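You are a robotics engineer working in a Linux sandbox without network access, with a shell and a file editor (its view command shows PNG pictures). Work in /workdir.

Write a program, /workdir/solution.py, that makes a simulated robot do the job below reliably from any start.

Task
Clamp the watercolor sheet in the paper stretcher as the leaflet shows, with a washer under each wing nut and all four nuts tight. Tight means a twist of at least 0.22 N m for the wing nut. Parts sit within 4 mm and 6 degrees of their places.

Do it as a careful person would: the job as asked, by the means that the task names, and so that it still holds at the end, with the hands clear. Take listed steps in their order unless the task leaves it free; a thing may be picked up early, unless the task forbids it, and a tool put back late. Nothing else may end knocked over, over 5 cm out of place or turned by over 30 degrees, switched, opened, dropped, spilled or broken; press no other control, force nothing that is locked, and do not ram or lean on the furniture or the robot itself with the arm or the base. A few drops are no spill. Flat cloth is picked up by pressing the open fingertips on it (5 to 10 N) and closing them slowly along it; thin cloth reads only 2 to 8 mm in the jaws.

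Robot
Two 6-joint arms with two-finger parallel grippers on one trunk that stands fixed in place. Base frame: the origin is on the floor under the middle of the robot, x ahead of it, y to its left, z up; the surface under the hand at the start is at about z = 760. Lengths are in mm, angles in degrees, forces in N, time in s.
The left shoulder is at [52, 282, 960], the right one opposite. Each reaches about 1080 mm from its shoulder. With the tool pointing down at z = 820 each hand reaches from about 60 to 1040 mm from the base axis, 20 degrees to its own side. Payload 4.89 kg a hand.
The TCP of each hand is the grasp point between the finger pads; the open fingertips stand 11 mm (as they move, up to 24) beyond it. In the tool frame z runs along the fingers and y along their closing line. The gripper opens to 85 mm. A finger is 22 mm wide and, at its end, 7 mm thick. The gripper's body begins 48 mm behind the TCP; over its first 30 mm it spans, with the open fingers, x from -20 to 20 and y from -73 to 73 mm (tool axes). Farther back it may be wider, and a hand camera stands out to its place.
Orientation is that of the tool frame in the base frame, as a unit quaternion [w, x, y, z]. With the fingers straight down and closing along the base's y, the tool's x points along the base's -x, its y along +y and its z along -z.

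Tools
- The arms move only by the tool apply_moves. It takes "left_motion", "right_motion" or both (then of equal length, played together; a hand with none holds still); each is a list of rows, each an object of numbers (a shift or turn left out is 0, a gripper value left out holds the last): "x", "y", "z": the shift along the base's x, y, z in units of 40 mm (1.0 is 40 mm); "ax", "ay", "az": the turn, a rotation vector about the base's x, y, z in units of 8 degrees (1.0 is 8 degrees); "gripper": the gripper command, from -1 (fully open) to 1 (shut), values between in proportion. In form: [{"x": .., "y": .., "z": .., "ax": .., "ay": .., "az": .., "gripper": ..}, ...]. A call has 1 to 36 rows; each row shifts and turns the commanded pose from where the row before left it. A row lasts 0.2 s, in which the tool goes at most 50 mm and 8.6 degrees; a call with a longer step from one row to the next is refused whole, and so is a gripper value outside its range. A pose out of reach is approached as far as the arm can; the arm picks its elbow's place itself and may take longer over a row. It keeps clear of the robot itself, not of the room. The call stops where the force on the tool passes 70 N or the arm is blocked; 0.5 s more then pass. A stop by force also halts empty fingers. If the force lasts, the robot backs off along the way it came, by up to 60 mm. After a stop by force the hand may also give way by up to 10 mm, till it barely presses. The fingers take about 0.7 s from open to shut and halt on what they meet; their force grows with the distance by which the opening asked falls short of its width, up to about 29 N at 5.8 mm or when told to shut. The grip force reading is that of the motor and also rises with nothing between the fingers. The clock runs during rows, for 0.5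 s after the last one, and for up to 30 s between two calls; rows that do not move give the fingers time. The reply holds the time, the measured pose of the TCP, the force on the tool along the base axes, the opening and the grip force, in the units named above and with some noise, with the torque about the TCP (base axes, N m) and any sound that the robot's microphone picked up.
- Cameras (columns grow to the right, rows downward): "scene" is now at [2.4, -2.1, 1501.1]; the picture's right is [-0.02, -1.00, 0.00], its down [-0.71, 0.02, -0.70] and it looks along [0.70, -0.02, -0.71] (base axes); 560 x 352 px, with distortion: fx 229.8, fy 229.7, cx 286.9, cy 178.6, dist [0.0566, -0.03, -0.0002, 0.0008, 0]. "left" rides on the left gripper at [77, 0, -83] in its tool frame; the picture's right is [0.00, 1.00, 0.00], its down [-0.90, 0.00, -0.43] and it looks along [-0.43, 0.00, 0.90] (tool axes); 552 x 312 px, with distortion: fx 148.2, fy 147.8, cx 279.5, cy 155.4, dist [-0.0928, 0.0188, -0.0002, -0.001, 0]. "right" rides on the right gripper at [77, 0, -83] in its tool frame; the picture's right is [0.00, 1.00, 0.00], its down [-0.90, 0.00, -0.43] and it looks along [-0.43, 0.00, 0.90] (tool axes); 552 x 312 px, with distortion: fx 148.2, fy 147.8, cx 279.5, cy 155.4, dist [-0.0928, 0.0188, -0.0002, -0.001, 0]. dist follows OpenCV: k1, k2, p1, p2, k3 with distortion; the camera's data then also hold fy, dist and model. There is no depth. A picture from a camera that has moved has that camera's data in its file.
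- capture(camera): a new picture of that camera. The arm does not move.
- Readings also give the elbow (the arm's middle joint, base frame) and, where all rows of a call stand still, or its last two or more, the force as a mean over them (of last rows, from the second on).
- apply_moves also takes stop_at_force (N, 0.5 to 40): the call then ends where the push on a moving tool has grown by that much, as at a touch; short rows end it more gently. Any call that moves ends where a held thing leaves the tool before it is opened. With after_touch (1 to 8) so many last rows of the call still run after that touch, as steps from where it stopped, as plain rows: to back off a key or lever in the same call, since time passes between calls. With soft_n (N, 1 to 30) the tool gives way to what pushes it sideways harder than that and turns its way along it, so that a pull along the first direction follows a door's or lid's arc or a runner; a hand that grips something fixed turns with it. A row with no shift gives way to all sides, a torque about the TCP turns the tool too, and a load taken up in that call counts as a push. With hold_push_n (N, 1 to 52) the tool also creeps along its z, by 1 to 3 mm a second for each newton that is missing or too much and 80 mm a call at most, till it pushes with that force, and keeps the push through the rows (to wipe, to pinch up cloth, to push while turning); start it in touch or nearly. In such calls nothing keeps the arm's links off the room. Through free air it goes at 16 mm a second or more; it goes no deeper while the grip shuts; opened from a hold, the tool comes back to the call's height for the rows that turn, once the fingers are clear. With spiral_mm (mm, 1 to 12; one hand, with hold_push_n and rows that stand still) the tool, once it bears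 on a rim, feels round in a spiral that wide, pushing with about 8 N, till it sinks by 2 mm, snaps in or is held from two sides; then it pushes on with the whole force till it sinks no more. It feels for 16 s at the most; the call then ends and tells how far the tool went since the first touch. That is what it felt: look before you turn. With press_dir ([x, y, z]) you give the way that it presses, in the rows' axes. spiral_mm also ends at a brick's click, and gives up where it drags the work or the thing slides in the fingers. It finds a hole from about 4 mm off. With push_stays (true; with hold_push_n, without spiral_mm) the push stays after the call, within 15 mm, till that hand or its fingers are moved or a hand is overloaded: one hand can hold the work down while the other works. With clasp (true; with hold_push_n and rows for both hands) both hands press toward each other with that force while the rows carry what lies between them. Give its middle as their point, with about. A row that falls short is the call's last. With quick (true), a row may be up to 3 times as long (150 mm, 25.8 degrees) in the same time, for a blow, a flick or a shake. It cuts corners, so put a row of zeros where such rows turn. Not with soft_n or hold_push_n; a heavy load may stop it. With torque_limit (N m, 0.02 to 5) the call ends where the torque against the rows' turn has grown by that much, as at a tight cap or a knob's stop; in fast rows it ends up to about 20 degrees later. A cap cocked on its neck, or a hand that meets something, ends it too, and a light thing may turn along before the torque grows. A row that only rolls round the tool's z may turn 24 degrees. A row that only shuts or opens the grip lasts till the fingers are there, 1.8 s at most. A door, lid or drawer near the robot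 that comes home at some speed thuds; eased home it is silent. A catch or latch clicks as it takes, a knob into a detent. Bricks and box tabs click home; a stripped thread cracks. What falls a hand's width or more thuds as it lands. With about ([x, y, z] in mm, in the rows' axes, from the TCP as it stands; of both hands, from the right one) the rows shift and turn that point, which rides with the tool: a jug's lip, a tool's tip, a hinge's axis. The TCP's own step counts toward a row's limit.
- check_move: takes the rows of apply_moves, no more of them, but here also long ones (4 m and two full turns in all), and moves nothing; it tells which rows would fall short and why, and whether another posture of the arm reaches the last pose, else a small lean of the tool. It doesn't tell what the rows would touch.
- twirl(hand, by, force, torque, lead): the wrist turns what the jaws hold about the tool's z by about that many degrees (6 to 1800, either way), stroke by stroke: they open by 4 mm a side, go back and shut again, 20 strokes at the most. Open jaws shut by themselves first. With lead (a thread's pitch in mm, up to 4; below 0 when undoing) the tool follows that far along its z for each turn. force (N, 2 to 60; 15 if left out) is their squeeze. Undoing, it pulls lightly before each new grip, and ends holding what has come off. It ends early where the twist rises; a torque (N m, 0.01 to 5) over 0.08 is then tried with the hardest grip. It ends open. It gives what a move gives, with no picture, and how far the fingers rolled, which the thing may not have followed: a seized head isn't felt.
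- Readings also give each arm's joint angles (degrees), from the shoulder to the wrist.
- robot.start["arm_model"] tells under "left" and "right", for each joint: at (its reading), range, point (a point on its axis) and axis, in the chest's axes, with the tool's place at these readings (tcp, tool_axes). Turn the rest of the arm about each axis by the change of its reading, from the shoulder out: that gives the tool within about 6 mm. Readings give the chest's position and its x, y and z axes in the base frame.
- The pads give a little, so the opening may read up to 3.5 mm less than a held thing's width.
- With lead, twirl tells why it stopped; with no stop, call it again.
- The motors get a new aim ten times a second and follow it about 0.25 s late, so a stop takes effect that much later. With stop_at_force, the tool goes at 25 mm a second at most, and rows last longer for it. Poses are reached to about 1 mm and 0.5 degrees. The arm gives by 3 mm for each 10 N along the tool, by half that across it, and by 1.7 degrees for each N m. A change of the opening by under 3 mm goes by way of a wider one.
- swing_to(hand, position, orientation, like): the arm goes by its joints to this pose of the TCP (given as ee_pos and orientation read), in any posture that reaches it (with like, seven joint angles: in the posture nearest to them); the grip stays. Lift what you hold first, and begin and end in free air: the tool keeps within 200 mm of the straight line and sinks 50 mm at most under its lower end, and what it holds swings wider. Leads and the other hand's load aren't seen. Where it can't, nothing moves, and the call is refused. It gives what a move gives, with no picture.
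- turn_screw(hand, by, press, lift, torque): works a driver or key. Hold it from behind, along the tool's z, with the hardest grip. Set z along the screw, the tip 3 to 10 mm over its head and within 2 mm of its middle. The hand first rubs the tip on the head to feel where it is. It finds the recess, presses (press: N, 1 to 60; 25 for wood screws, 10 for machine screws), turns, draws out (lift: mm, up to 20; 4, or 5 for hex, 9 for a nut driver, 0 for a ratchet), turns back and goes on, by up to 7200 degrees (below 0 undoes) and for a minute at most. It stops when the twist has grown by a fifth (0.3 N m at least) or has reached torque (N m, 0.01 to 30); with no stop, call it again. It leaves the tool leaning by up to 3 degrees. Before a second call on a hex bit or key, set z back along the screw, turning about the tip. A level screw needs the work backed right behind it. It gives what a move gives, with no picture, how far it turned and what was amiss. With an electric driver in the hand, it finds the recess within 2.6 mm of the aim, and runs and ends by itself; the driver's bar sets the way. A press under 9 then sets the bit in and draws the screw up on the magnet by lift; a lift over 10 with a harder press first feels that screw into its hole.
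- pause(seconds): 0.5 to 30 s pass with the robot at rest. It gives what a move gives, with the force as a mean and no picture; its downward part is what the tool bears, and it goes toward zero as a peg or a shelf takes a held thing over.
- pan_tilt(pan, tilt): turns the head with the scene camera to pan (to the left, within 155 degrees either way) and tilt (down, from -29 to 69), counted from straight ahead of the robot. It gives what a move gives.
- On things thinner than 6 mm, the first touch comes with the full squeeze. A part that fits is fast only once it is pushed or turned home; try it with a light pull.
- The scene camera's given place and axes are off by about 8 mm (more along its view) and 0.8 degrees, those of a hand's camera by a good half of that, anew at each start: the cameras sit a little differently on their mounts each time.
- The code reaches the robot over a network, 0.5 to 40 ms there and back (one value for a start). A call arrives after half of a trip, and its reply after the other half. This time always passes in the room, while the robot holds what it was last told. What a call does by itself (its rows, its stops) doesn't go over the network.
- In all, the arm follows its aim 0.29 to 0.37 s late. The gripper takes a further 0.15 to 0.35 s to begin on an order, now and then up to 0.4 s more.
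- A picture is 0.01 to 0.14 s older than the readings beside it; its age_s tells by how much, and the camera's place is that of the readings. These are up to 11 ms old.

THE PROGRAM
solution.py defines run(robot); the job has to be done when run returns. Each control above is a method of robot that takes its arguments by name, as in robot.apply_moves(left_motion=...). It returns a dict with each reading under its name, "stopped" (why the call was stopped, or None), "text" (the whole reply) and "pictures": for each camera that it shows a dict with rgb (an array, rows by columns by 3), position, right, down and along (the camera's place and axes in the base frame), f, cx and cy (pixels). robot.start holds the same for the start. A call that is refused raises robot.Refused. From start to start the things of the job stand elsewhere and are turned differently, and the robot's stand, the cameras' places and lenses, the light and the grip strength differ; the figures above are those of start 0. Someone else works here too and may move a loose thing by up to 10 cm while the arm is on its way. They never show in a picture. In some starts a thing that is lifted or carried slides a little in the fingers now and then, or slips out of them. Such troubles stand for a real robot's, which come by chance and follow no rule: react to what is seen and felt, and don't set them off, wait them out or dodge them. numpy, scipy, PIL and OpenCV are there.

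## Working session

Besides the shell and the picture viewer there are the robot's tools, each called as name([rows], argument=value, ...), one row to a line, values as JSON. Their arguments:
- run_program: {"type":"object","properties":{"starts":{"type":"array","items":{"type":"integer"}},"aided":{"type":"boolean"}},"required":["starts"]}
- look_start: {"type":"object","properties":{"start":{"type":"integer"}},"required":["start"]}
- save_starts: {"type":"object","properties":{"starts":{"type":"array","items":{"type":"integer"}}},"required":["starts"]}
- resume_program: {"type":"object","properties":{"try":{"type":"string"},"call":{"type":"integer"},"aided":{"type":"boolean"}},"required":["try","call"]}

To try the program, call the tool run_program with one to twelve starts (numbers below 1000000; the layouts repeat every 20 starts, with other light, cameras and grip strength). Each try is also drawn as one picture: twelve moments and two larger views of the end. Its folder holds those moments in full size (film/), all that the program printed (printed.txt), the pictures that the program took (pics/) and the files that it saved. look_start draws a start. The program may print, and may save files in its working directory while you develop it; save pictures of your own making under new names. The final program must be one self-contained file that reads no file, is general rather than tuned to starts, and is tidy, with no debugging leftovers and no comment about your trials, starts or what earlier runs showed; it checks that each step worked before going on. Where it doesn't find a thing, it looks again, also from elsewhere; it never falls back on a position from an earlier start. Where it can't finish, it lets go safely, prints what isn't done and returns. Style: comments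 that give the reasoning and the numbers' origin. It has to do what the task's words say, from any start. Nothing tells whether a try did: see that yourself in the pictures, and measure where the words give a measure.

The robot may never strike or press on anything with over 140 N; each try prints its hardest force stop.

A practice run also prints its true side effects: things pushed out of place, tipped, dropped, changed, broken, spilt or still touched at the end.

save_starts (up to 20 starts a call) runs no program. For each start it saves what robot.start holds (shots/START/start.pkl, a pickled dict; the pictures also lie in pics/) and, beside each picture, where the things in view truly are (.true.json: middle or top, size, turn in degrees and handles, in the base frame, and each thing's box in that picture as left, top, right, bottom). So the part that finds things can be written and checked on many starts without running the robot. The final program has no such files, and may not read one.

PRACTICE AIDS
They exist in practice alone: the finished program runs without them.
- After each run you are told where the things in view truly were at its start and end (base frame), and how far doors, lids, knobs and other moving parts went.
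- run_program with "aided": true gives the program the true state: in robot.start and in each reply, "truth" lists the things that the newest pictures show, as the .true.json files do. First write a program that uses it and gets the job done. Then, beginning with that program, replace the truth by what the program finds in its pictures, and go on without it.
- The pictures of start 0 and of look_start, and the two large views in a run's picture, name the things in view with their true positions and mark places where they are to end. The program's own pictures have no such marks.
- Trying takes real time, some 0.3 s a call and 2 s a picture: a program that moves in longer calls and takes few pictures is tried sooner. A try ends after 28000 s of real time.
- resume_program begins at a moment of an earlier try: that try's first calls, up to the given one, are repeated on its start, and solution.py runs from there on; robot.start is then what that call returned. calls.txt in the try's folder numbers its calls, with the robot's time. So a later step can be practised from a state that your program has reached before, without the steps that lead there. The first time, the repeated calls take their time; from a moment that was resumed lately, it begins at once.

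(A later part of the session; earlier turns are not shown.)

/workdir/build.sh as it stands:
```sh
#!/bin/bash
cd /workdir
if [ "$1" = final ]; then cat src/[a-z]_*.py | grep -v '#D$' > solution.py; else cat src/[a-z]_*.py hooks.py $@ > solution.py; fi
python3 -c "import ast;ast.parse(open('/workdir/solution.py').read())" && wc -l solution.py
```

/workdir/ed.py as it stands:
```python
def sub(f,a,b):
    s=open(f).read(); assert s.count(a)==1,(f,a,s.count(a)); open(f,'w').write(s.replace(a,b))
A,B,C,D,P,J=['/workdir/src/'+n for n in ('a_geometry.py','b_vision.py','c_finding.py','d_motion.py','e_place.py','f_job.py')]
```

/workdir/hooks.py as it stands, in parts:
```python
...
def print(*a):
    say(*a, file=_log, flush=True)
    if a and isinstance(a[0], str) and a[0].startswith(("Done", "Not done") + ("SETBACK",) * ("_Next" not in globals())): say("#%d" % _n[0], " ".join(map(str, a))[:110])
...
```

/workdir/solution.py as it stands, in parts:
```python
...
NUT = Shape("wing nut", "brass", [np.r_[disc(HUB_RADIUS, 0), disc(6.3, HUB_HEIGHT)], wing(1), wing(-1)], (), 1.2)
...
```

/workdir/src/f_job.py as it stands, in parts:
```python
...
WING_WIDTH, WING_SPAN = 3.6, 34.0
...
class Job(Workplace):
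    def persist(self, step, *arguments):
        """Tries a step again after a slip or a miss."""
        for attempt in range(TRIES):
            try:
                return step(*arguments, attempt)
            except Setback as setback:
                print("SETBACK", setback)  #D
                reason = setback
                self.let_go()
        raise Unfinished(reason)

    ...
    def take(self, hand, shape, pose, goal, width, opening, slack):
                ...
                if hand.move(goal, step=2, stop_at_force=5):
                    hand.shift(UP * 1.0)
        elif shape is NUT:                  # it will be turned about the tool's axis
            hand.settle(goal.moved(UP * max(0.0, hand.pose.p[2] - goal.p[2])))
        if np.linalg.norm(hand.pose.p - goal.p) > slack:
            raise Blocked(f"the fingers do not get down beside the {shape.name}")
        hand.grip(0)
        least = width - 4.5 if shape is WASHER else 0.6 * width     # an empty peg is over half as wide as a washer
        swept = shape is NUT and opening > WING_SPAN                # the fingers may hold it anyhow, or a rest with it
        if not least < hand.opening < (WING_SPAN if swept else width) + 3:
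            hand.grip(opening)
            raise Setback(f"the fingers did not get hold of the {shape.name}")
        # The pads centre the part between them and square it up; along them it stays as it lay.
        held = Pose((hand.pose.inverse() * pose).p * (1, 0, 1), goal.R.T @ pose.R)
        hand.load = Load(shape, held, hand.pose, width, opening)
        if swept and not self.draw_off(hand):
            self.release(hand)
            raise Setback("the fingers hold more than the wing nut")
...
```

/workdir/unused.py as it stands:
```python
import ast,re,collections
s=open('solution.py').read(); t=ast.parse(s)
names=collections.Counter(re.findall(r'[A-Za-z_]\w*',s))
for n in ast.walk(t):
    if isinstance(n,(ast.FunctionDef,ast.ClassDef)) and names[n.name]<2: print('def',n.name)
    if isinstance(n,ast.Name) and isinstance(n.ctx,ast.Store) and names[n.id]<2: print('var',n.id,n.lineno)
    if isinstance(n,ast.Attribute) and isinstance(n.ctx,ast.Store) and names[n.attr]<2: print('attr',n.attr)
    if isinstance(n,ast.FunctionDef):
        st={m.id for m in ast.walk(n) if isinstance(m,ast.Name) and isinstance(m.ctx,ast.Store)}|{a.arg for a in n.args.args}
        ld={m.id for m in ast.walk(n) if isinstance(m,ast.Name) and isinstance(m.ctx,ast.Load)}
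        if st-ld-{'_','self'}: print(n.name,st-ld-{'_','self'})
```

```bash
cd /workdir && python3 - <<'EOF'
from ed import *
sub(J, '''                print("SETBACK", setback)  #D
''', '''                print(f"Setback: {setback}.")
''')
sub(J, '''        swept = shape is NUT and opening > WING_SPAN                # the fingers may hold it anyhow, or a rest with it
''', '''        swept = shape is NUT and opening > WING_SPAN                # they may shut on any part of it, or on a rest
''')
EOF
python3 unused.py; ./build.sh final; awk 'length>120' solution.py; grep -n "print(" solution.py; grep -nE "open\(|truth|#D|import " solution.py; python3 -m pyflakes solution.py 2>&1 | head; cp solution.py solution_final_036.py; cp -r src src_old12
```

```text
def __call__
def __mul__
note_washers {'attempt'}
inspect_sheet {'shape'}
inspect_washer {'shape'}
inspect_nut {'shape'}
1986 solution.py
1346:                print(f"Setback: {setback}.")
1980:        print("Done: the sheet is clamped and all four wing nuts are tight.")
1982:        print(f"Not done: {doing} and what follows ({reason}).")
10:import itertools
12:import cv2
13:import numpy as np
14:from scipy.optimize import least_squares
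15:from scipy.spatial.transform import Rotation
python3.13: No module named pyflakes
```

run_program(starts=[322,323,325,326,327,328,331,335,337,340,349,352])

```text
start 322: the program ran to its end; ended at 1190 s after 754 calls; force stops 0; side effects: none; picture: runs/036_start322/film.png
truly, at the start (base frame, mm): paper stretcher middle [698.0, 114.0, 784.0], turned -91.0 degrees; watercolor sheet middle [714.0, 400.0, 785.0], turned -90.0 degrees; short lap bar middle [565.0, -192.0, 780.0], turned 75.0 degrees; long lap bar middle [708.0, -185.0, 783.0], turned -90.0 degrees; short lap bar middle [645.0, -145.0, 783.0], turned -90.0 degrees; long lap bar middle [780.0, -305.0, 778.0], turned -88.0 degrees; nylon washer middle [593.0, 490.0, 777.0], turned -90.0 degrees; nylon washer middle [593.0, 430.0, 777.0], turned -90.0 degrees; nylon washer middle [593.0, 370.0, 777.0], turned -90.0 degrees; nylon washer middle [593.0, 310.0, 777.0], turned -90.0 degrees; wing nut middle [660.0, -279.0, 778.0], turned -173.0 degrees; wing nut middle [556.0, -385.0, 770.0], turned 23.0 degrees; wing nut middle [594.0, -31.0, 770.0], turned -180.0 degrees; wing nut middle [570.0, -351.0, 770.0], turned 177.0 degrees; paper rest board middle [678.0, 400.0, 772.0], turned -90.0 degrees; stretcher bar board middle [678.0, -200.0, 768.0], turned -90.0 degrees
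truly, at the end (base frame, mm): paper stretcher middle [699.0, 106.0, 784.0], turned -90.0 degrees; watercolor sheet middle [699.0, 107.0, 781.0], turned -90.0 degrees; short lap bar middle [698.0, 14.0, 788.0], turned 0.0 degrees; long lap bar middle [637.0, 106.0, 788.0], turned -90.0 degrees; short lap bar middle [699.0, 198.0, 788.0], turned 0.0 degrees; long lap bar middle [760.0, 106.0, 788.0], turned -90.0 degrees; nylon washer middle [639.0, 198.0, 798.0], turned -97.0 degrees; nylon washer middle [759.0, 14.0, 798.0], turned -89.0 degrees; nylon washer middle [760.0, 197.0, 798.0], turned -89.0 degrees; nylon washer middle [638.0, 14.0, 798.0], turned -132.0 degrees; wing nut middle [639.0, 198.0, 810.0], turned -106.0 degrees; wing nut middle [759.0, 13.0, 810.0], turned 55.0 degrees; wing nut middle [637.0, 14.0, 810.0], turned -84.0 degrees; wing nut middle [761.0, 197.0, 810.0], turned -118.0 degrees; stretcher bar board middle [678.0, -200.0, 768.0], turned -90.0 degrees; paper rest board middle [678.0, 400.0, 772.0], turned -90.0 degrees
truly, parts that move: watercolour set lid turns from 0 (shut) to 184 (open) degrees: -0 at the start, -0 to -0 on the way, -0 at the end
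Setback: the right hand was stopped: stopped in row 3 (right hand): the held thing left the tool; the commanded pose is now the measured one.
Setback: the right hand was stopped: stopped in row 11 (right hand): the held thing left the tool; the commanded pose is now the measured one.
Done: the sheet is clamped and all four wing nuts are tight.

start 323: the program ran to its end; ended at 1074 s after 683 calls; force stops 0; side effects: none; picture: runs/036_start323/film.png
truly, at the start (base frame, mm): paper stretcher middle [688.0, 48.0, 784.0], turned -91.0 degrees; watercolor sheet middle [722.0, 331.0, 785.0], turned -91.0 degrees; short lap bar middle [604.0, -172.0, 783.0], turned -104.0 degrees; long lap bar middle [708.0, -235.0, 783.0], turned -90.0 degrees; short lap bar middle [688.0, -424.0, 767.0], turned -177.0 degrees; long lap bar middle [765.0, -235.0, 783.0], turned -90.0 degrees; nylon washer middle [603.0, 424.0, 777.0], turned -91.0 degrees; nylon washer middle [602.0, 364.0, 777.0], turned -91.0 degrees; nylon washer middle [600.0, 304.0, 777.0], turned -91.0 degrees; nylon washer middle [598.0, 244.0, 777.0], turned -91.0 degrees; wing nut middle [740.0, -386.0, 778.0], turned -9.0 degrees; wing nut middle [531.0, -217.0, 770.0], turned -71.0 degrees; wing nut middle [553.0, -448.0, 770.0], turned 16.0 degrees; wing nut middle [601.0, -339.0, 778.0], turned 45.0 degrees; paper rest board middle [685.0, 332.0, 772.0], turned -91.0 degrees; stretcher bar board middle [678.0, -250.0, 768.0], turned -90.0 degrees
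truly, at the end (base frame, mm): paper stretcher middle [686.0, 50.0, 784.0], turned -90.0 degrees; watercolor sheet middle [686.0, 51.0, 781.0], turned -91.0 degrees; short lap bar middle [686.0, 143.0, 788.0], turned 180.0 degrees; long lap bar middle [747.0, 50.0, 788.0], turned -90.0 degrees; short lap bar middle [686.0, -42.0, 788.0], turned -180.0 degrees; long lap bar middle [625.0, 51.0, 788.0], turned -90.0 degrees; nylon washer middle [624.0, 143.0, 798.0], turned -91.0 degrees; nylon washer middle [747.0, -42.0, 798.0], turned -95.0 degrees; nylon washer middle [625.0, -41.0, 798.0], turned -90.0 degrees; nylon washer middle [746.0, 143.0, 798.0], turned -114.0 degrees; wing nut middle [746.0, -42.0, 810.0], turned 55.0 degrees; wing nut middle [624.0, -41.0, 810.0], turned 98.0 degrees; wing nut middle [747.0, 142.0, 810.0], turned 101.0 degrees; wing nut middle [625.0, 143.0, 810.0], turned 73.0 degrees; stretcher bar board middle [678.0, -250.0, 768.0], turned -90.0 degrees; empty half pan middle [895.0, -435.0, 767.0], turned -108.0 degrees
truly, parts that move: watercolour set lid turns from 0 (shut) to 184 (open) degrees: -0 at the start, -0 to -0 on the way, -0 at the end
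Setback: the right hand was stopped: stopped in row 12 (right hand): the held thing left the tool; the commanded pose is now the measured one.
Done: the sheet is clamped and all four wing nuts are tight.

start 325: the program ran to its end; ended at 1120 s after 694 calls; force stops 0; side effects: none; picture: runs/036_start325/film.png
truly, at the start (base frame, mm): paper stretcher middle [699.0, 87.0, 784.0], turned -91.0 degrees; watercolor sheet middle [715.0, 394.0, 785.0], turned -92.0 degrees; short lap bar middle [549.0, -112.0, 772.0], turned -93.0 degrees; long lap bar middle [708.0, -185.0, 783.0], turned -90.0 degrees; short lap bar middle [652.0, -241.0, 781.0], turned -75.0 degrees; long lap bar middle [765.0, -185.0, 783.0], turned -90.0 degrees; nylon washer middle [596.0, 488.0, 777.0], turned -92.0 degrees; nylon washer middle [594.0, 428.0, 777.0], turned -92.0 degrees; nylon washer middle [593.0, 368.0, 777.0], turned -92.0 degrees; nylon washer middle [591.0, 308.0, 777.0], turned -92.0 degrees; wing nut middle [692.0, -391.0, 770.0], turned 149.0 degrees; wing nut middle [572.0, 49.0, 770.0], turned -64.0 degrees; wing nut middle [578.0, -387.0, 770.0], turned 9.0 degrees; wing nut middle [742.0, -336.0, 778.0], turned 32.0 degrees; paper rest board middle [679.0, 395.0, 772.0], turned -92.0 degrees; stretcher bar board middle [678.0, -200.0, 768.0], turned -90.0 degrees
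truly, at the end (base frame, mm): paper stretcher middle [700.0, 85.0, 784.0], turned -91.0 degrees; watercolor sheet middle [701.0, 85.0, 781.0], turned -91.0 degrees; short lap bar middle [699.0, -7.0, 788.0], turned 179.0 degrees; long lap bar middle [638.0, 85.0, 788.0], turned -91.0 degrees; short lap bar middle [702.0, 177.0, 788.0], turned 0.0 degrees; long lap bar middle [761.0, 83.0, 788.0], turned -91.0 degrees; nylon washer middle [640.0, 178.0, 798.0], turned -92.0 degrees; nylon washer middle [759.0, -8.0, 798.0], turned -92.0 degrees; nylon washer middle [762.0, 176.0, 798.0], turned -93.0 degrees; nylon washer middle [638.0, -6.0, 798.0], turned -91.0 degrees; wing nut middle [762.0, 176.0, 810.0], turned -120.0 degrees; wing nut middle [760.0, -8.0, 810.0], turned 50.0 degrees; wing nut middle [638.0, -6.0, 810.0], turned 92.0 degrees; wing nut middle [640.0, 178.0, 810.0], turned 72.0 degrees; stretcher bar board middle [678.0, -200.0, 768.0], turned -90.0 degrees; paper rest board middle [679.0, 396.0, 772.0], turned -92.0 degrees
truly, parts that move: watercolour set lid turns from 0 (shut) to 184 (open) degrees: -0 at the start, -0 to -0 on the way, -0 at the end
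Done: the sheet is clamped and all four wing nuts are tight.

start 326: the program ran to its end; ended at 1167 s after 746 calls; force stops 0; side effects: none; picture: runs/036_start326/film.png
truly, at the start (base frame, mm): paper stretcher middle [687.0, 59.0, 784.0], turned -78.0 degrees; watercolor sheet middle [764.0, 350.0, 785.0], turned -90.0 degrees; short lap bar middle [638.0, -195.0, 783.0], turned -90.0 degrees; long lap bar middle [758.0, -235.0, 783.0], turned -90.0 degrees; short lap bar middle [695.0, -195.0, 783.0], turned -90.0 degrees; long lap bar middle [815.0, -235.0, 783.0], turned -90.0 degrees; nylon washer middle [643.0, 440.0, 777.0], turned -90.0 degrees; nylon washer middle [643.0, 380.0, 777.0], turned -90.0 degrees; nylon washer middle [643.0, 320.0, 777.0], turned -90.0 degrees; nylon washer middle [643.0, 260.0, 777.0], turned -90.0 degrees; wing nut middle [592.0, -179.0, 770.0], turned -155.0 degrees; wing nut middle [608.0, -412.0, 770.0], turned -5.0 degrees; wing nut middle [626.0, -457.0, 770.0], turned 149.0 degrees; wing nut middle [724.0, -490.0, 770.0], turned -40.0 degrees; paper rest board middle [728.0, 350.0, 772.0], turned -90.0 degrees; stretcher bar board middle [728.0, -250.0, 768.0], turned -90.0 degrees
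truly, at the end (base frame, mm): paper stretcher middle [683.0, 57.0, 784.0], turned -77.0 degrees; watercolor sheet middle [682.0, 58.0, 781.0], turned -76.0 degrees; short lap bar middle [661.0, 147.0, 788.0], turned 14.0 degrees; long lap bar middle [623.0, 43.0, 788.0], turned -77.0 degrees; short lap bar middle [704.0, -32.0, 788.0], turned -166.0 degrees; long lap bar middle [742.0, 72.0, 788.0], turned -77.0 degrees; nylon washer middle [602.0, 133.0, 798.0], turned -89.0 degrees; nylon washer middle [764.0, -17.0, 798.0], turned -89.0 degrees; nylon washer middle [720.0, 161.0, 798.0], turned -88.0 degrees; nylon washer middle [644.0, -46.0, 798.0], turned -90.0 degrees; wing nut middle [721.0, 161.0, 810.0], turned -75.0 degrees; wing nut middle [645.0, -46.0, 810.0], turned 95.0 degrees; wing nut middle [602.0, 133.0, 810.0], turned -112.0 degrees; wing nut middle [764.0, -18.0, 810.0], turned 55.0 degrees; stretcher bar board middle [728.0, -250.0, 768.0], turned -90.0 degrees; paper rest board middle [728.0, 351.0, 772.0], turned -90.0 degrees
truly, parts that move: watercolour set lid turns from 0 (shut) to 184 (open) degrees: -0 at the start, -0 to -0 on the way, -0 at the end
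Setback: the wing nut has slipped out of the fingers.
Done: the sheet is clamped and all four wing nuts are tight.

start 327: the program ran to its end; ended at 1203 s after 794 calls; force stops 0; side effects: none; picture: runs/036_start327/film.png
truly, at the start (base frame, mm): paper stretcher middle [605.0, -100.0, 784.0], turned -90.0 degrees; watercolor sheet middle [623.0, 195.0, 785.0], turned -91.0 degrees; short lap bar middle [487.0, -274.0, 778.0], turned -88.0 degrees; long lap bar middle [608.0, -385.0, 783.0], turned -90.0 degrees; short lap bar middle [545.0, -345.0, 783.0], turned -90.0 degrees; long lap bar middle [665.0, -385.0, 783.0], turned -90.0 degrees; nylon washer middle [503.0, 287.0, 777.0], turned -91.0 degrees; nylon washer middle [502.0, 227.0, 777.0], turned -91.0 degrees; nylon washer middle [501.0, 167.0, 777.0], turned -91.0 degrees; nylon washer middle [500.0, 107.0, 777.0], turned -91.0 degrees; wing nut middle [533.0, -447.0, 778.0], turned 14.0 degrees; wing nut middle [488.0, -649.0, 770.0], turned 26.0 degrees; wing nut middle [598.0, -535.0, 778.0], turned 171.0 degrees; wing nut middle [461.0, -575.0, 770.0], turned -23.0 degrees; stretcher bar board middle [578.0, -400.0, 768.0], turned -90.0 degrees; paper rest board middle [586.0, 195.0, 772.0], turned -91.0 degrees
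truly, at the end (base frame, mm): paper stretcher middle [598.0, -107.0, 784.0], turned -92.0 degrees; watercolor sheet middle [598.0, -106.0, 781.0], turned -92.0 degrees; short lap bar middle [594.0, -200.0, 788.0], turned -2.0 degrees; long lap bar middle [537.0, -106.0, 788.0], turned -92.0 degrees; short lap bar middle [602.0, -15.0, 788.0], turned 178.0 degrees; long lap bar middle [659.0, -110.0, 788.0], turned -92.0 degrees; nylon washer middle [655.0, -202.0, 798.0], turned -90.0 degrees; nylon washer middle [540.0, -14.0, 798.0], turned -93.0 degrees; nylon washer middle [662.0, -18.0, 798.0], turned -95.0 degrees; nylon washer middle [534.0, -198.0, 798.0], turned -85.0 degrees; wing nut middle [534.0, -197.0, 810.0], turned 65.0 degrees; wing nut middle [656.0, -201.0, 810.0], turned 43.0 degrees; wing nut middle [662.0, -18.0, 810.0], turned -90.0 degrees; wing nut middle [540.0, -14.0, 810.0], turned 57.0 degrees; stretcher bar board middle [578.0, -400.0, 768.0], turned -90.0 degrees; empty half pan middle [795.0, -585.0, 767.0], turned -108.0 degrees
truly, parts that move: watercolour set lid turns from 0 (shut) to 184 (open) degrees: -0 at the start, -0 to -0 on the way, -0 at the end
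Setback: the short bar has been moved.
Setback: the wing nut has slipped out of the fingers.
Done: the sheet is clamped and all four wing nuts are tight.

start 328: the program ran to its end; ended at 1155 s after 711 calls; force stops 0; side effects: none; picture: runs/036_start328/film.png
truly, at the start (base frame, mm): paper stretcher middle [675.0, -33.0, 784.0], turned -86.0 degrees; watercolor sheet middle [714.0, 250.0, 785.0], turned -90.0 degrees; short lap bar middle [627.0, -312.0, 783.0], turned 53.0 degrees; long lap bar middle [708.0, -335.0, 783.0], turned -90.0 degrees; short lap bar middle [605.0, -558.0, 767.0], turned -53.0 degrees; long lap bar middle [765.0, -335.0, 783.0], turned -90.0 degrees; nylon washer middle [593.0, 340.0, 777.0], turned -90.0 degrees; nylon washer middle [593.0, 280.0, 777.0], turned -90.0 degrees; nylon washer middle [593.0, 220.0, 777.0], turned -90.0 degrees; nylon washer middle [593.0, 160.0, 777.0], turned -90.0 degrees; wing nut middle [769.0, -463.0, 778.0], turned -6.0 degrees; wing nut middle [691.0, -488.0, 778.0], turned -106.0 degrees; wing nut middle [603.0, -441.0, 778.0], turned -96.0 degrees; wing nut middle [668.0, -192.0, 770.0], turned 15.0 degrees; paper rest board middle [678.0, 250.0, 772.0], turned -90.0 degrees; stretcher bar board middle [678.0, -350.0, 768.0], turned -90.0 degrees
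truly, at the end (base frame, mm): paper stretcher middle [677.0, -36.0, 784.0], turned -85.0 degrees; watercolor sheet middle [677.0, -36.0, 781.0], turned -85.0 degrees; short lap bar middle [685.0, -128.0, 788.0], turned 5.0 degrees; long lap bar middle [615.0, -41.0, 788.0], turned -85.0 degrees; short lap bar middle [668.0, 56.0, 788.0], turned 5.0 degrees; long lap bar middle [737.0, -30.0, 788.0], turned -85.0 degrees; nylon washer middle [608.0, 50.0, 798.0], turned -88.0 degrees; nylon washer middle [745.0, -122.0, 798.0], turned -88.0 degrees; nylon washer middle [729.0, 61.0, 798.0], turned -90.0 degrees; nylon washer middle [624.0, -133.0, 798.0], turned -87.0 degrees; wing nut middle [624.0, -133.0, 810.0], turned 84.0 degrees; wing nut middle [607.0, 50.0, 810.0], turned -116.0 degrees; wing nut middle [746.0, -122.0, 810.0], turned -133.0 degrees; wing nut middle [729.0, 62.0, 810.0], turned 94.0 degrees; stretcher bar board middle [678.0, -350.0, 768.0], turned -90.0 degrees; paper rest board middle [678.0, 250.0, 772.0], turned -90.0 degrees
truly, parts that move: watercolour set lid turns from 0 (shut) to 184 (open) degrees: -0 at the start, -0 to -0 on the way, -0 at the end
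Done: the sheet is clamped and all four wing nuts are tight.

start 331: the program ran to its end; ended at 1159 s after 750 calls; force stops 0; side effects: none; picture: runs/036_start331/film.png
truly, at the start (base frame, mm): paper stretcher middle [634.0, -26.0, 784.0], turned -90.0 degrees; watercolor sheet middle [664.0, 250.0, 785.0], turned -90.0 degrees; short lap bar middle [538.0, -295.0, 783.0], turned -90.0 degrees; long lap bar middle [658.0, -335.0, 783.0], turned -90.0 degrees; short lap bar middle [595.0, -295.0, 783.0], turned -90.0 degrees; long lap bar middle [735.0, -417.0, 780.0], turned -102.0 degrees; nylon washer middle [543.0, 340.0, 777.0], turned -90.0 degrees; nylon washer middle [543.0, 280.0, 777.0], turned -90.0 degrees; nylon washer middle [543.0, 220.0, 777.0], turned -90.0 degrees; nylon washer middle [543.0, 160.0, 777.0], turned -90.0 degrees; wing nut middle [726.0, -248.0, 778.0], turned -5.0 degrees; wing nut middle [600.0, -533.0, 770.0], turned 166.0 degrees; wing nut middle [621.0, -481.0, 778.0], turned 29.0 degrees; wing nut middle [662.0, -197.0, 770.0], turned -168.0 degrees; paper rest board middle [628.0, 250.0, 772.0], turned -90.0 degrees; stretcher bar board middle [628.0, -350.0, 768.0], turned -90.0 degrees
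truly, at the end (base frame, mm): paper stretcher middle [635.0, -30.0, 784.0], turned -92.0 degrees; watercolor sheet middle [635.0, -29.0, 781.0], turned -92.0 degrees; short lap bar middle [630.0, -122.0, 788.0], turned -3.0 degrees; long lap bar middle [573.0, -27.0, 788.0], turned -92.0 degrees; short lap bar middle [639.0, 63.0, 788.0], turned 178.0 degrees; long lap bar middle [695.0, -32.0, 788.0], turned -93.0 degrees; nylon washer middle [692.0, -124.0, 798.0], turned -96.0 degrees; nylon washer middle [578.0, 64.0, 798.0], turned -93.0 degrees; nylon washer middle [700.0, 59.0, 798.0], turned -90.0 degrees; nylon washer middle [570.0, -119.0, 798.0], turned -97.0 degrees; wing nut middle [699.0, 60.0, 810.0], turned 98.0 degrees; wing nut middle [570.0, -119.0, 810.0], turned -94.0 degrees; wing nut middle [692.0, -124.0, 810.0], turned 49.0 degrees; wing nut middle [577.0, 65.0, 810.0], turned -111.0 degrees; stretcher bar board middle [628.0, -350.0, 768.0], turned -90.0 degrees; empty half pan middle [845.0, -535.0, 767.0], turned -108.0 degrees
truly, parts that move: watercolour set lid turns from 0 (shut) to 184 (open) degrees: -0 at the start, -0 to -0 on the way, -0 at the end
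Setback: the right hand was stopped: stopped in row 9 (right hand): the held thing left the tool; the commanded pose is now the measured one.
Setback: the right hand was stopped: stopped in row 8 (right hand): the held thing left the tool; the commanded pose is now the measured one.
Done: the sheet is clamped and all four wing nuts are tight.

start 335: the program ran to its end; ended at 1168 s after 773 calls; force stops 0; side effects: none; picture: runs/036_start335/film.png
truly, at the start (base frame, mm): paper stretcher middle [560.0, 41.0, 784.0], turned 176.0 degrees; watercolor sheet middle [614.0, 300.0, 785.0], turned -90.0 degrees; short lap bar middle [488.0, -245.0, 783.0], turned -90.0 degrees; long lap bar middle [608.0, -285.0, 783.0], turned -90.0 degrees; short lap bar middle [545.0, -245.0, 783.0], turned -90.0 degrees; long lap bar middle [676.0, -267.0, 783.0], turned 79.0 degrees; nylon washer middle [493.0, 390.0, 777.0], turned -90.0 degrees; nylon washer middle [493.0, 330.0, 777.0], turned -90.0 degrees; nylon washer middle [493.0, 270.0, 777.0], turned -90.0 degrees; nylon washer middle [493.0, 210.0, 777.0], turned -90.0 degrees; wing nut middle [623.0, -422.0, 778.0], turned 162.0 degrees; wing nut middle [450.0, -252.0, 770.0], turned 101.0 degrees; wing nut middle [483.0, -484.0, 770.0], turned 15.0 degrees; wing nut middle [475.0, -531.0, 770.0], turned 3.0 degrees; paper rest board middle [578.0, 300.0, 772.0], turned -90.0 degrees; stretcher bar board middle [578.0, -300.0, 768.0], turned -90.0 degrees
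truly, at the end (base frame, mm): paper stretcher middle [557.0, 40.0, 784.0], turned 175.0 degrees; watercolor sheet middle [556.0, 41.0, 781.0], turned 175.0 degrees; short lap bar middle [650.0, 33.0, 788.0], turned -95.0 degrees; long lap bar middle [562.0, 101.0, 788.0], turned -5.0 degrees; short lap bar middle [466.0, 47.0, 788.0], turned -95.0 degrees; long lap bar middle [552.0, -22.0, 788.0], turned -5.0 degrees; nylon washer middle [654.0, 93.0, 798.0], turned -91.0 degrees; nylon washer middle [461.0, -14.0, 798.0], turned -91.0 degrees; nylon washer middle [644.0, -28.0, 798.0], turned -93.0 degrees; nylon washer middle [470.0, 108.0, 798.0], turned -91.0 degrees; wing nut middle [470.0, 108.0, 810.0], turned -75.0 degrees; wing nut middle [654.0, 93.0, 810.0], turned -115.0 degrees; wing nut middle [644.0, -29.0, 810.0], turned 93.0 degrees; wing nut middle [461.0, -14.0, 810.0], turned 73.0 degrees; stretcher bar board middle [578.0, -300.0, 768.0], turned -90.0 degrees; paper rest board middle [578.0, 300.0, 772.0], turned -90.0 degrees
truly, parts that move: watercolour set lid turns from 0 (shut) to 184 (open) degrees: -0 at the start, -0 to -0 on the way, -0 at the end
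Setback: the wing nut has been moved.
Done: the sheet is clamped and all four wing nuts are tight.

start 337: the program ran to its end; ended at 1265 s after 812 calls; force stops 0; side effects: none; picture: runs/036_start337/film.png
truly, at the start (base frame, mm): paper stretcher middle [698.0, 51.0, 784.0], turned -89.0 degrees; watercolor sheet middle [714.0, 350.0, 785.0], turned -90.0 degrees; short lap bar middle [549.0, -160.0, 772.0], turned -92.0 degrees; long lap bar middle [708.0, -235.0, 783.0], turned -90.0 degrees; short lap bar middle [645.0, -195.0, 783.0], turned -90.0 degrees; long lap bar middle [765.0, -235.0, 783.0], turned -90.0 degrees; nylon washer middle [593.0, 440.0, 777.0], turned -90.0 degrees; nylon washer middle [593.0, 380.0, 777.0], turned -90.0 degrees; nylon washer middle [593.0, 320.0, 777.0], turned -90.0 degrees; nylon washer middle [593.0, 260.0, 777.0], turned -90.0 degrees; wing nut middle [654.0, -464.0, 770.0], turned -93.0 degrees; wing nut middle [708.0, -461.0, 770.0], turned -26.0 degrees; wing nut middle [688.0, -370.0, 778.0], turned -20.0 degrees; wing nut middle [532.0, -296.0, 767.0], turned -85.0 degrees; paper rest board middle [678.0, 350.0, 772.0], turned -90.0 degrees; stretcher bar board middle [678.0, -250.0, 768.0], turned -90.0 degrees
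truly, at the end (base frame, mm): paper stretcher middle [695.0, 48.0, 784.0], turned -91.0 degrees; watercolor sheet middle [695.0, 49.0, 781.0], turned -90.0 degrees; short lap bar middle [696.0, 141.0, 788.0], turned 180.0 degrees; long lap bar middle [757.0, 47.0, 788.0], turned -90.0 degrees; short lap bar middle [694.0, -44.0, 788.0], turned 180.0 degrees; long lap bar middle [633.0, 49.0, 788.0], turned -90.0 degrees; nylon washer middle [635.0, 141.0, 798.0], turned -91.0 degrees; nylon washer middle [755.0, -43.0, 798.0], turned -90.0 degrees; nylon washer middle [757.0, 140.0, 798.0], turned -91.0 degrees; nylon washer middle [633.0, -43.0, 798.0], turned -92.0 degrees; wing nut middle [755.0, -44.0, 810.0], turned -123.0 degrees; wing nut middle [757.0, 140.0, 810.0], turned 98.0 degrees; wing nut middle [635.0, 141.0, 810.0], turned 73.0 degrees; wing nut middle [633.0, -43.0, 810.0], turned -91.0 degrees; stretcher bar board middle [678.0, -250.0, 768.0], turned -90.0 degrees; paper rest board middle [678.0, 351.0, 772.0], turned -90.0 degrees
truly, parts that move: watercolour set lid turns from 0 (shut) to 184 (open) degrees: -0 at the start, -0 to -0 on the way, -0 at the end
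Setback: the fingers did not get hold of the short bar.
Done: the sheet is clamped and all four wing nuts are tight.

start 340: the program ran to its end; ended at 1155 s after 753 calls; force stops 0; side effects: none; picture: runs/036_start340/film.png
truly, at the start (base frame, mm): paper stretcher middle [709.0, 85.0, 784.0], turned -100.0 degrees; watercolor sheet middle [770.0, 394.0, 785.0], turned -92.0 degrees; short lap bar middle [638.0, -145.0, 783.0], turned -90.0 degrees; long lap bar middle [758.0, -185.0, 783.0], turned -90.0 degrees; short lap bar middle [695.0, -145.0, 783.0], turned -90.0 degrees; long lap bar middle [815.0, -185.0, 783.0], turned -90.0 degrees; nylon washer middle [652.0, 487.0, 777.0], turned -92.0 degrees; nylon washer middle [650.0, 427.0, 777.0], turned -92.0 degrees; nylon washer middle [648.0, 367.0, 777.0], turned -92.0 degrees; nylon washer middle [646.0, 307.0, 777.0], turned -92.0 degrees; wing nut middle [782.0, -396.0, 770.0], turned -62.0 degrees; wing nut middle [587.0, -340.0, 770.0], turned 68.0 degrees; wing nut middle [679.0, -411.0, 770.0], turned 56.0 degrees; wing nut middle [779.0, -335.0, 778.0], turned -70.0 degrees; stretcher bar board middle [728.0, -200.0, 768.0], turned -90.0 degrees; paper rest board middle [734.0, 395.0, 772.0], turned -92.0 degrees
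truly, at the end (base frame, mm): paper stretcher middle [711.0, 85.0, 784.0], turned -100.0 degrees; watercolor sheet middle [712.0, 86.0, 781.0], turned -101.0 degrees; short lap bar middle [728.0, 176.0, 788.0], turned -10.0 degrees; long lap bar middle [651.0, 96.0, 788.0], turned -101.0 degrees; short lap bar middle [694.0, -6.0, 788.0], turned 170.0 degrees; long lap bar middle [772.0, 74.0, 788.0], turned -100.0 degrees; nylon washer middle [755.0, -16.0, 798.0], turned -93.0 degrees; nylon washer middle [668.0, 186.0, 798.0], turned -93.0 degrees; nylon washer middle [788.0, 165.0, 798.0], turned -93.0 degrees; nylon washer middle [635.0, 6.0, 798.0], turned -93.0 degrees; wing nut middle [635.0, 5.0, 810.0], turned 93.0 degrees; wing nut middle [788.0, 164.0, 810.0], turned 58.0 degrees; wing nut middle [668.0, 186.0, 810.0], turned 70.0 degrees; wing nut middle [755.0, -17.0, 810.0], turned 57.0 degrees; stretcher bar board middle [728.0, -200.0, 768.0], turned -90.0 degrees; paper rest board middle [734.0, 395.0, 772.0], turned -92.0 degrees
truly, parts that move: watercolour set lid turns from 0 (shut) to 184 (open) degrees: -0 at the start, -0 to -0 on the way, -0 at the end
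Setback: the wing nut has been moved.
Done: the sheet is clamped and all four wing nuts are tight.

start 349: the program ran to its end; ended at 1373 s after 896 calls; force stops 0; side effects: none; picture: runs/036_start349/film.png
truly, at the start (base frame, mm): paper stretcher middle [631.0, -26.0, 784.0], turned -89.0 degrees; watercolor sheet middle [664.0, 250.0, 785.0], turned -90.0 degrees; short lap bar middle [506.0, -273.0, 777.0], turned -72.0 degrees; long lap bar middle [658.0, -335.0, 783.0], turned -90.0 degrees; short lap bar middle [677.0, -199.0, 771.0], turned 1.0 degrees; long lap bar middle [734.0, -436.0, 775.0], turned -110.0 degrees; nylon washer middle [543.0, 340.0, 777.0], turned -90.0 degrees; nylon washer middle [543.0, 280.0, 777.0], turned -90.0 degrees; nylon washer middle [543.0, 220.0, 777.0], turned -90.0 degrees; nylon washer middle [543.0, 160.0, 777.0], turned -90.0 degrees; wing nut middle [658.0, -529.0, 770.0], turned -73.0 degrees; wing nut middle [487.0, -447.0, 770.0], turned 44.0 degrees; wing nut middle [548.0, -466.0, 778.0], turned -83.0 degrees; wing nut middle [607.0, -555.0, 770.0], turned -115.0 degrees; paper rest board middle [628.0, 250.0, 772.0], turned -90.0 degrees; stretcher bar board middle [628.0, -350.0, 768.0], turned -90.0 degrees
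truly, at the end (base frame, mm): paper stretcher middle [630.0, -26.0, 784.0], turned -88.0 degrees; watercolor sheet middle [630.0, -27.0, 781.0], turned -87.0 degrees; short lap bar middle [626.0, 66.0, 788.0], turned 2.0 degrees; long lap bar middle [690.0, -24.0, 788.0], turned -88.0 degrees; short lap bar middle [632.0, -118.0, 788.0], turned 2.0 degrees; long lap bar middle [568.0, -28.0, 788.0], turned -88.0 degrees; nylon washer middle [565.0, 63.0, 798.0], turned -90.0 degrees; nylon washer middle [693.0, -115.0, 798.0], turned -143.0 degrees; nylon washer middle [687.0, 69.0, 798.0], turned -88.0 degrees; nylon washer middle [572.0, -121.0, 798.0], turned -84.0 degrees; wing nut middle [694.0, -115.0, 810.0], turned 48.0 degrees; wing nut middle [572.0, -120.0, 810.0], turned 85.0 degrees; wing nut middle [565.0, 64.0, 810.0], turned 63.0 degrees; wing nut middle [687.0, 69.0, 810.0], turned -85.0 degrees; stretcher bar board middle [628.0, -350.0, 768.0], turned -90.0 degrees; paper rest board middle [628.0, 250.0, 772.0], turned -90.0 degrees
truly, parts that move: watercolour set lid turns from 0 (shut) to 184 (open) degrees: -0 at the start, -0 to -0 on the way, -0 at the end
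Setback: the left hand was stopped: stopped in row 7 (left hand): the held thing left the tool; the commanded pose is now the measured one.
Setback: the left hand was stopped: stopped in row 6 (left hand): the held thing left the tool; the commanded pose is now the measured one.
Setback: the fingers do not get down beside the washer.
Setback: the washer did not lie flat.
Done: the sheet is clamped and all four wing nuts are tight.

start 352: the program ran to its end; ended at 1136 s after 725 calls; force stops 0; side effects: none; picture: runs/036_start352/film.png
truly, at the start (base frame, mm): paper stretcher middle [755.0, 50.0, 784.0], turned -90.0 degrees; watercolor sheet middle [764.0, 350.0, 785.0], turned -90.0 degrees; short lap bar middle [638.0, -195.0, 783.0], turned -90.0 degrees; long lap bar middle [758.0, -235.0, 783.0], turned -90.0 degrees; short lap bar middle [695.0, -195.0, 783.0], turned -90.0 degrees; long lap bar middle [815.0, -235.0, 783.0], turned -90.0 degrees; nylon washer middle [643.0, 440.0, 777.0], turned -90.0 degrees; nylon washer middle [643.0, 380.0, 777.0], turned -90.0 degrees; nylon washer middle [643.0, 320.0, 777.0], turned -90.0 degrees; nylon washer middle [643.0, 260.0, 777.0], turned -90.0 degrees; wing nut middle [685.0, -308.0, 778.0], turned 108.0 degrees; wing nut middle [587.0, -205.0, 770.0], turned -48.0 degrees; wing nut middle [589.0, -52.0, 770.0], turned 77.0 degrees; wing nut middle [672.0, -386.0, 778.0], turned -89.0 degrees; paper rest board middle [728.0, 350.0, 772.0], turned -90.0 degrees; stretcher bar board middle [728.0, -250.0, 768.0], turned -90.0 degrees
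truly, at the end (base frame, mm): paper stretcher middle [750.0, 49.0, 784.0], turned -90.0 degrees; watercolor sheet middle [750.0, 50.0, 781.0], turned -91.0 degrees; short lap bar middle [751.0, 141.0, 788.0], turned 180.0 degrees; long lap bar middle [811.0, 48.0, 788.0], turned -91.0 degrees; short lap bar middle [749.0, -44.0, 788.0], turned 180.0 degrees; long lap bar middle [688.0, 50.0, 788.0], turned -90.0 degrees; nylon washer middle [690.0, 142.0, 798.0], turned -90.0 degrees; nylon washer middle [810.0, -44.0, 798.0], turned -93.0 degrees; nylon washer middle [811.0, 140.0, 798.0], turned -92.0 degrees; nylon washer middle [688.0, -42.0, 798.0], turned -91.0 degrees; wing nut middle [812.0, 140.0, 810.0], turned -125.0 degrees; wing nut middle [688.0, -43.0, 810.0], turned 87.0 degrees; wing nut middle [810.0, -44.0, 810.0], turned 50.0 degrees; wing nut middle [690.0, 141.0, 810.0], turned 70.0 degrees; stretcher bar board middle [728.0, -250.0, 768.0], turned -90.0 degrees; empty half pan middle [945.0, -435.0, 767.0], turned -108.0 degrees
truly, parts that move: watercolour set lid turns from 0 (shut) to 184 (open) degrees: -0 at the start, -0 to -0 on the way, -0 at the end
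Done: the sheet is clamped and all four wing nuts are tight.
```

```bash
cd /workdir; cmp solution.py solution_final_036.py && echo same; ls runs/036_start349; tail -12 runs/036_start349/calls.txt | cut -c1-260; cat runs/036_start*/printed.txt | grep -cE "left the tool|slipped"; grep -lE "left the tool|slipped" runs/036_start*/printed.txt | wc -l; echo; grep -h "^TWIST \[" runs/030_start*/printed.txt | wc -l; python3 - <<'EOF'
import re,glob
v=[]
for f in glob.glob('/workdir/runs/030_start*/log.txt'):
    for m in re.finditer(r'TWIST \[([^\]]*)\]', open(f).read()):
        v.append(float(m.group(1).split()[-1]))
print(len(v), min(v), max(v))
EOF
diff <(sed -n '/def pull_tight/,/def hand_at/p' solution_final_031.py) <(sed -n '/def pull_tight/,/def hand_at/p' solution.py) && echo "tightening code unchanged"
```

```text
same
calls.txt
film
film.png
pics
printed.txt
solution.py
885 1358.8 s apply_moves
886 1359.9 s apply_moves
887 1360.9 s apply_moves
888 1362.0 s apply_moves
889 1363.0 s apply_moves
890 1364.1 s apply_moves
891 1365.2 s apply_moves
892 1366.4 s apply_moves
893 1367.2 s apply_moves
894 1370.5 s apply_moves
895 1370.5 s capture
896 1373.4 s apply_moves
9
6

0
48 0.32 0.44
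tightening code unchanged
```

View /workdir/runs/036_start349/film.png

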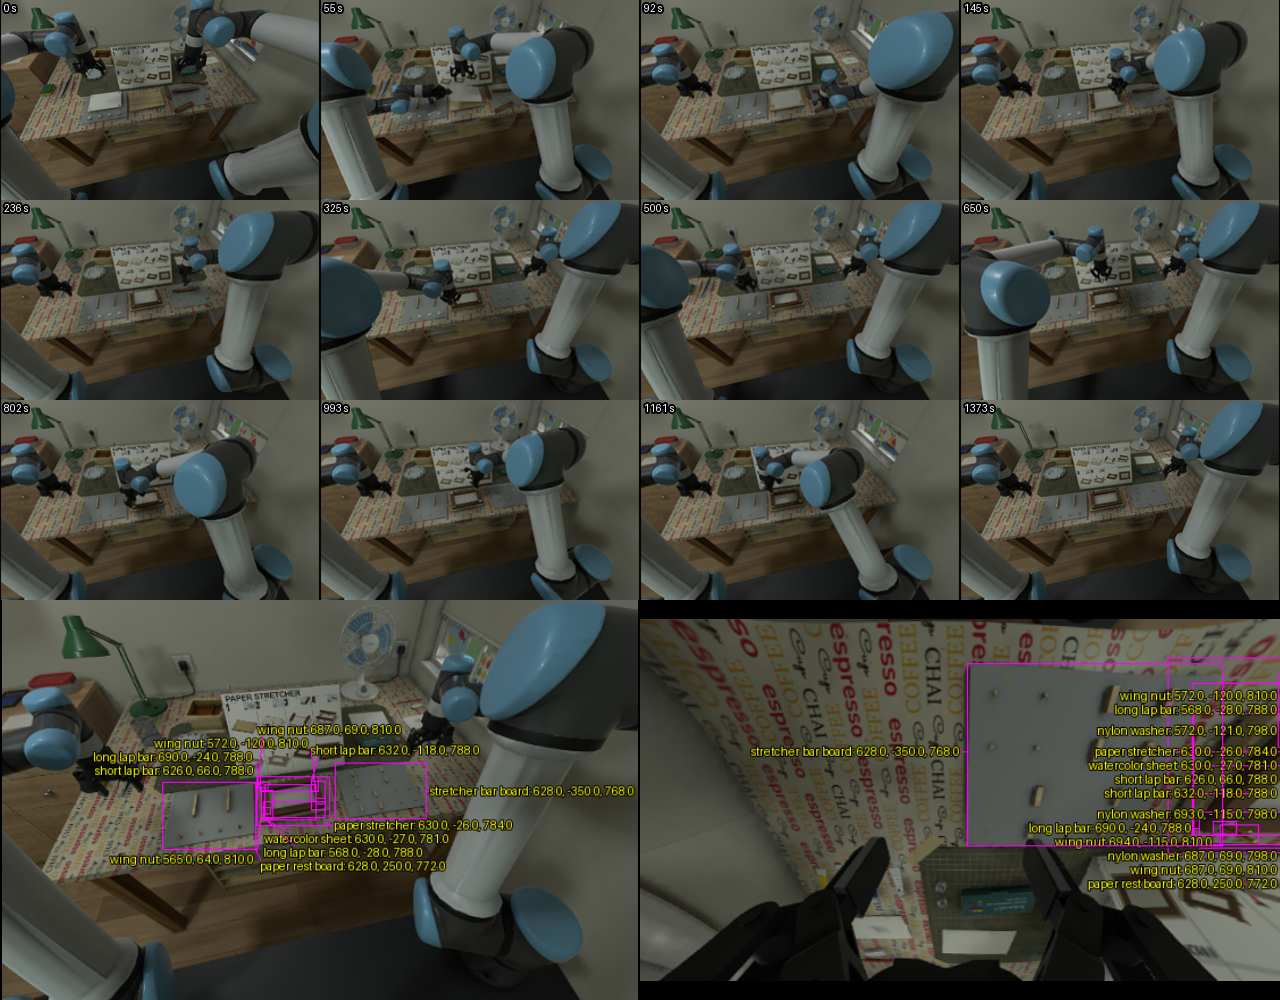

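```bash
cd /workdir && cmp solution.py runs/036_start352/solution.py && echo "solution.py is the tested file"; grep -niE "trial|earlier run|start [0-9]|debug|todo|\.true|pickle|np\.load|imread|imwrite" solution.py; cat runs/036_start*/printed.txt | sed -E 's/row [0-9]+/row N/' | sort | uniq -c
```

```text
solution.py is the tested file
     12 Done: the sheet is clamped and all four wing nuts are tight.
      1 Setback: the fingers did not get hold of the short bar.
      1 Setback: the fingers do not get down beside the washer.
      2 Setback: the left hand was stopped: stopped in row N (left hand): the held thing left the tool; the commanded pose is now the measured one.
      5 Setback: the right hand was stopped: stopped in row N (right hand): the held thing left the tool; the commanded pose is now the measured one.
      1 Setback: the short bar has been moved.
      1 Setback: the washer did not lie flat.
      2 Setback: the wing nut has been moved.
      2 Setback: the wing nut has slipped out of the fingers.
```

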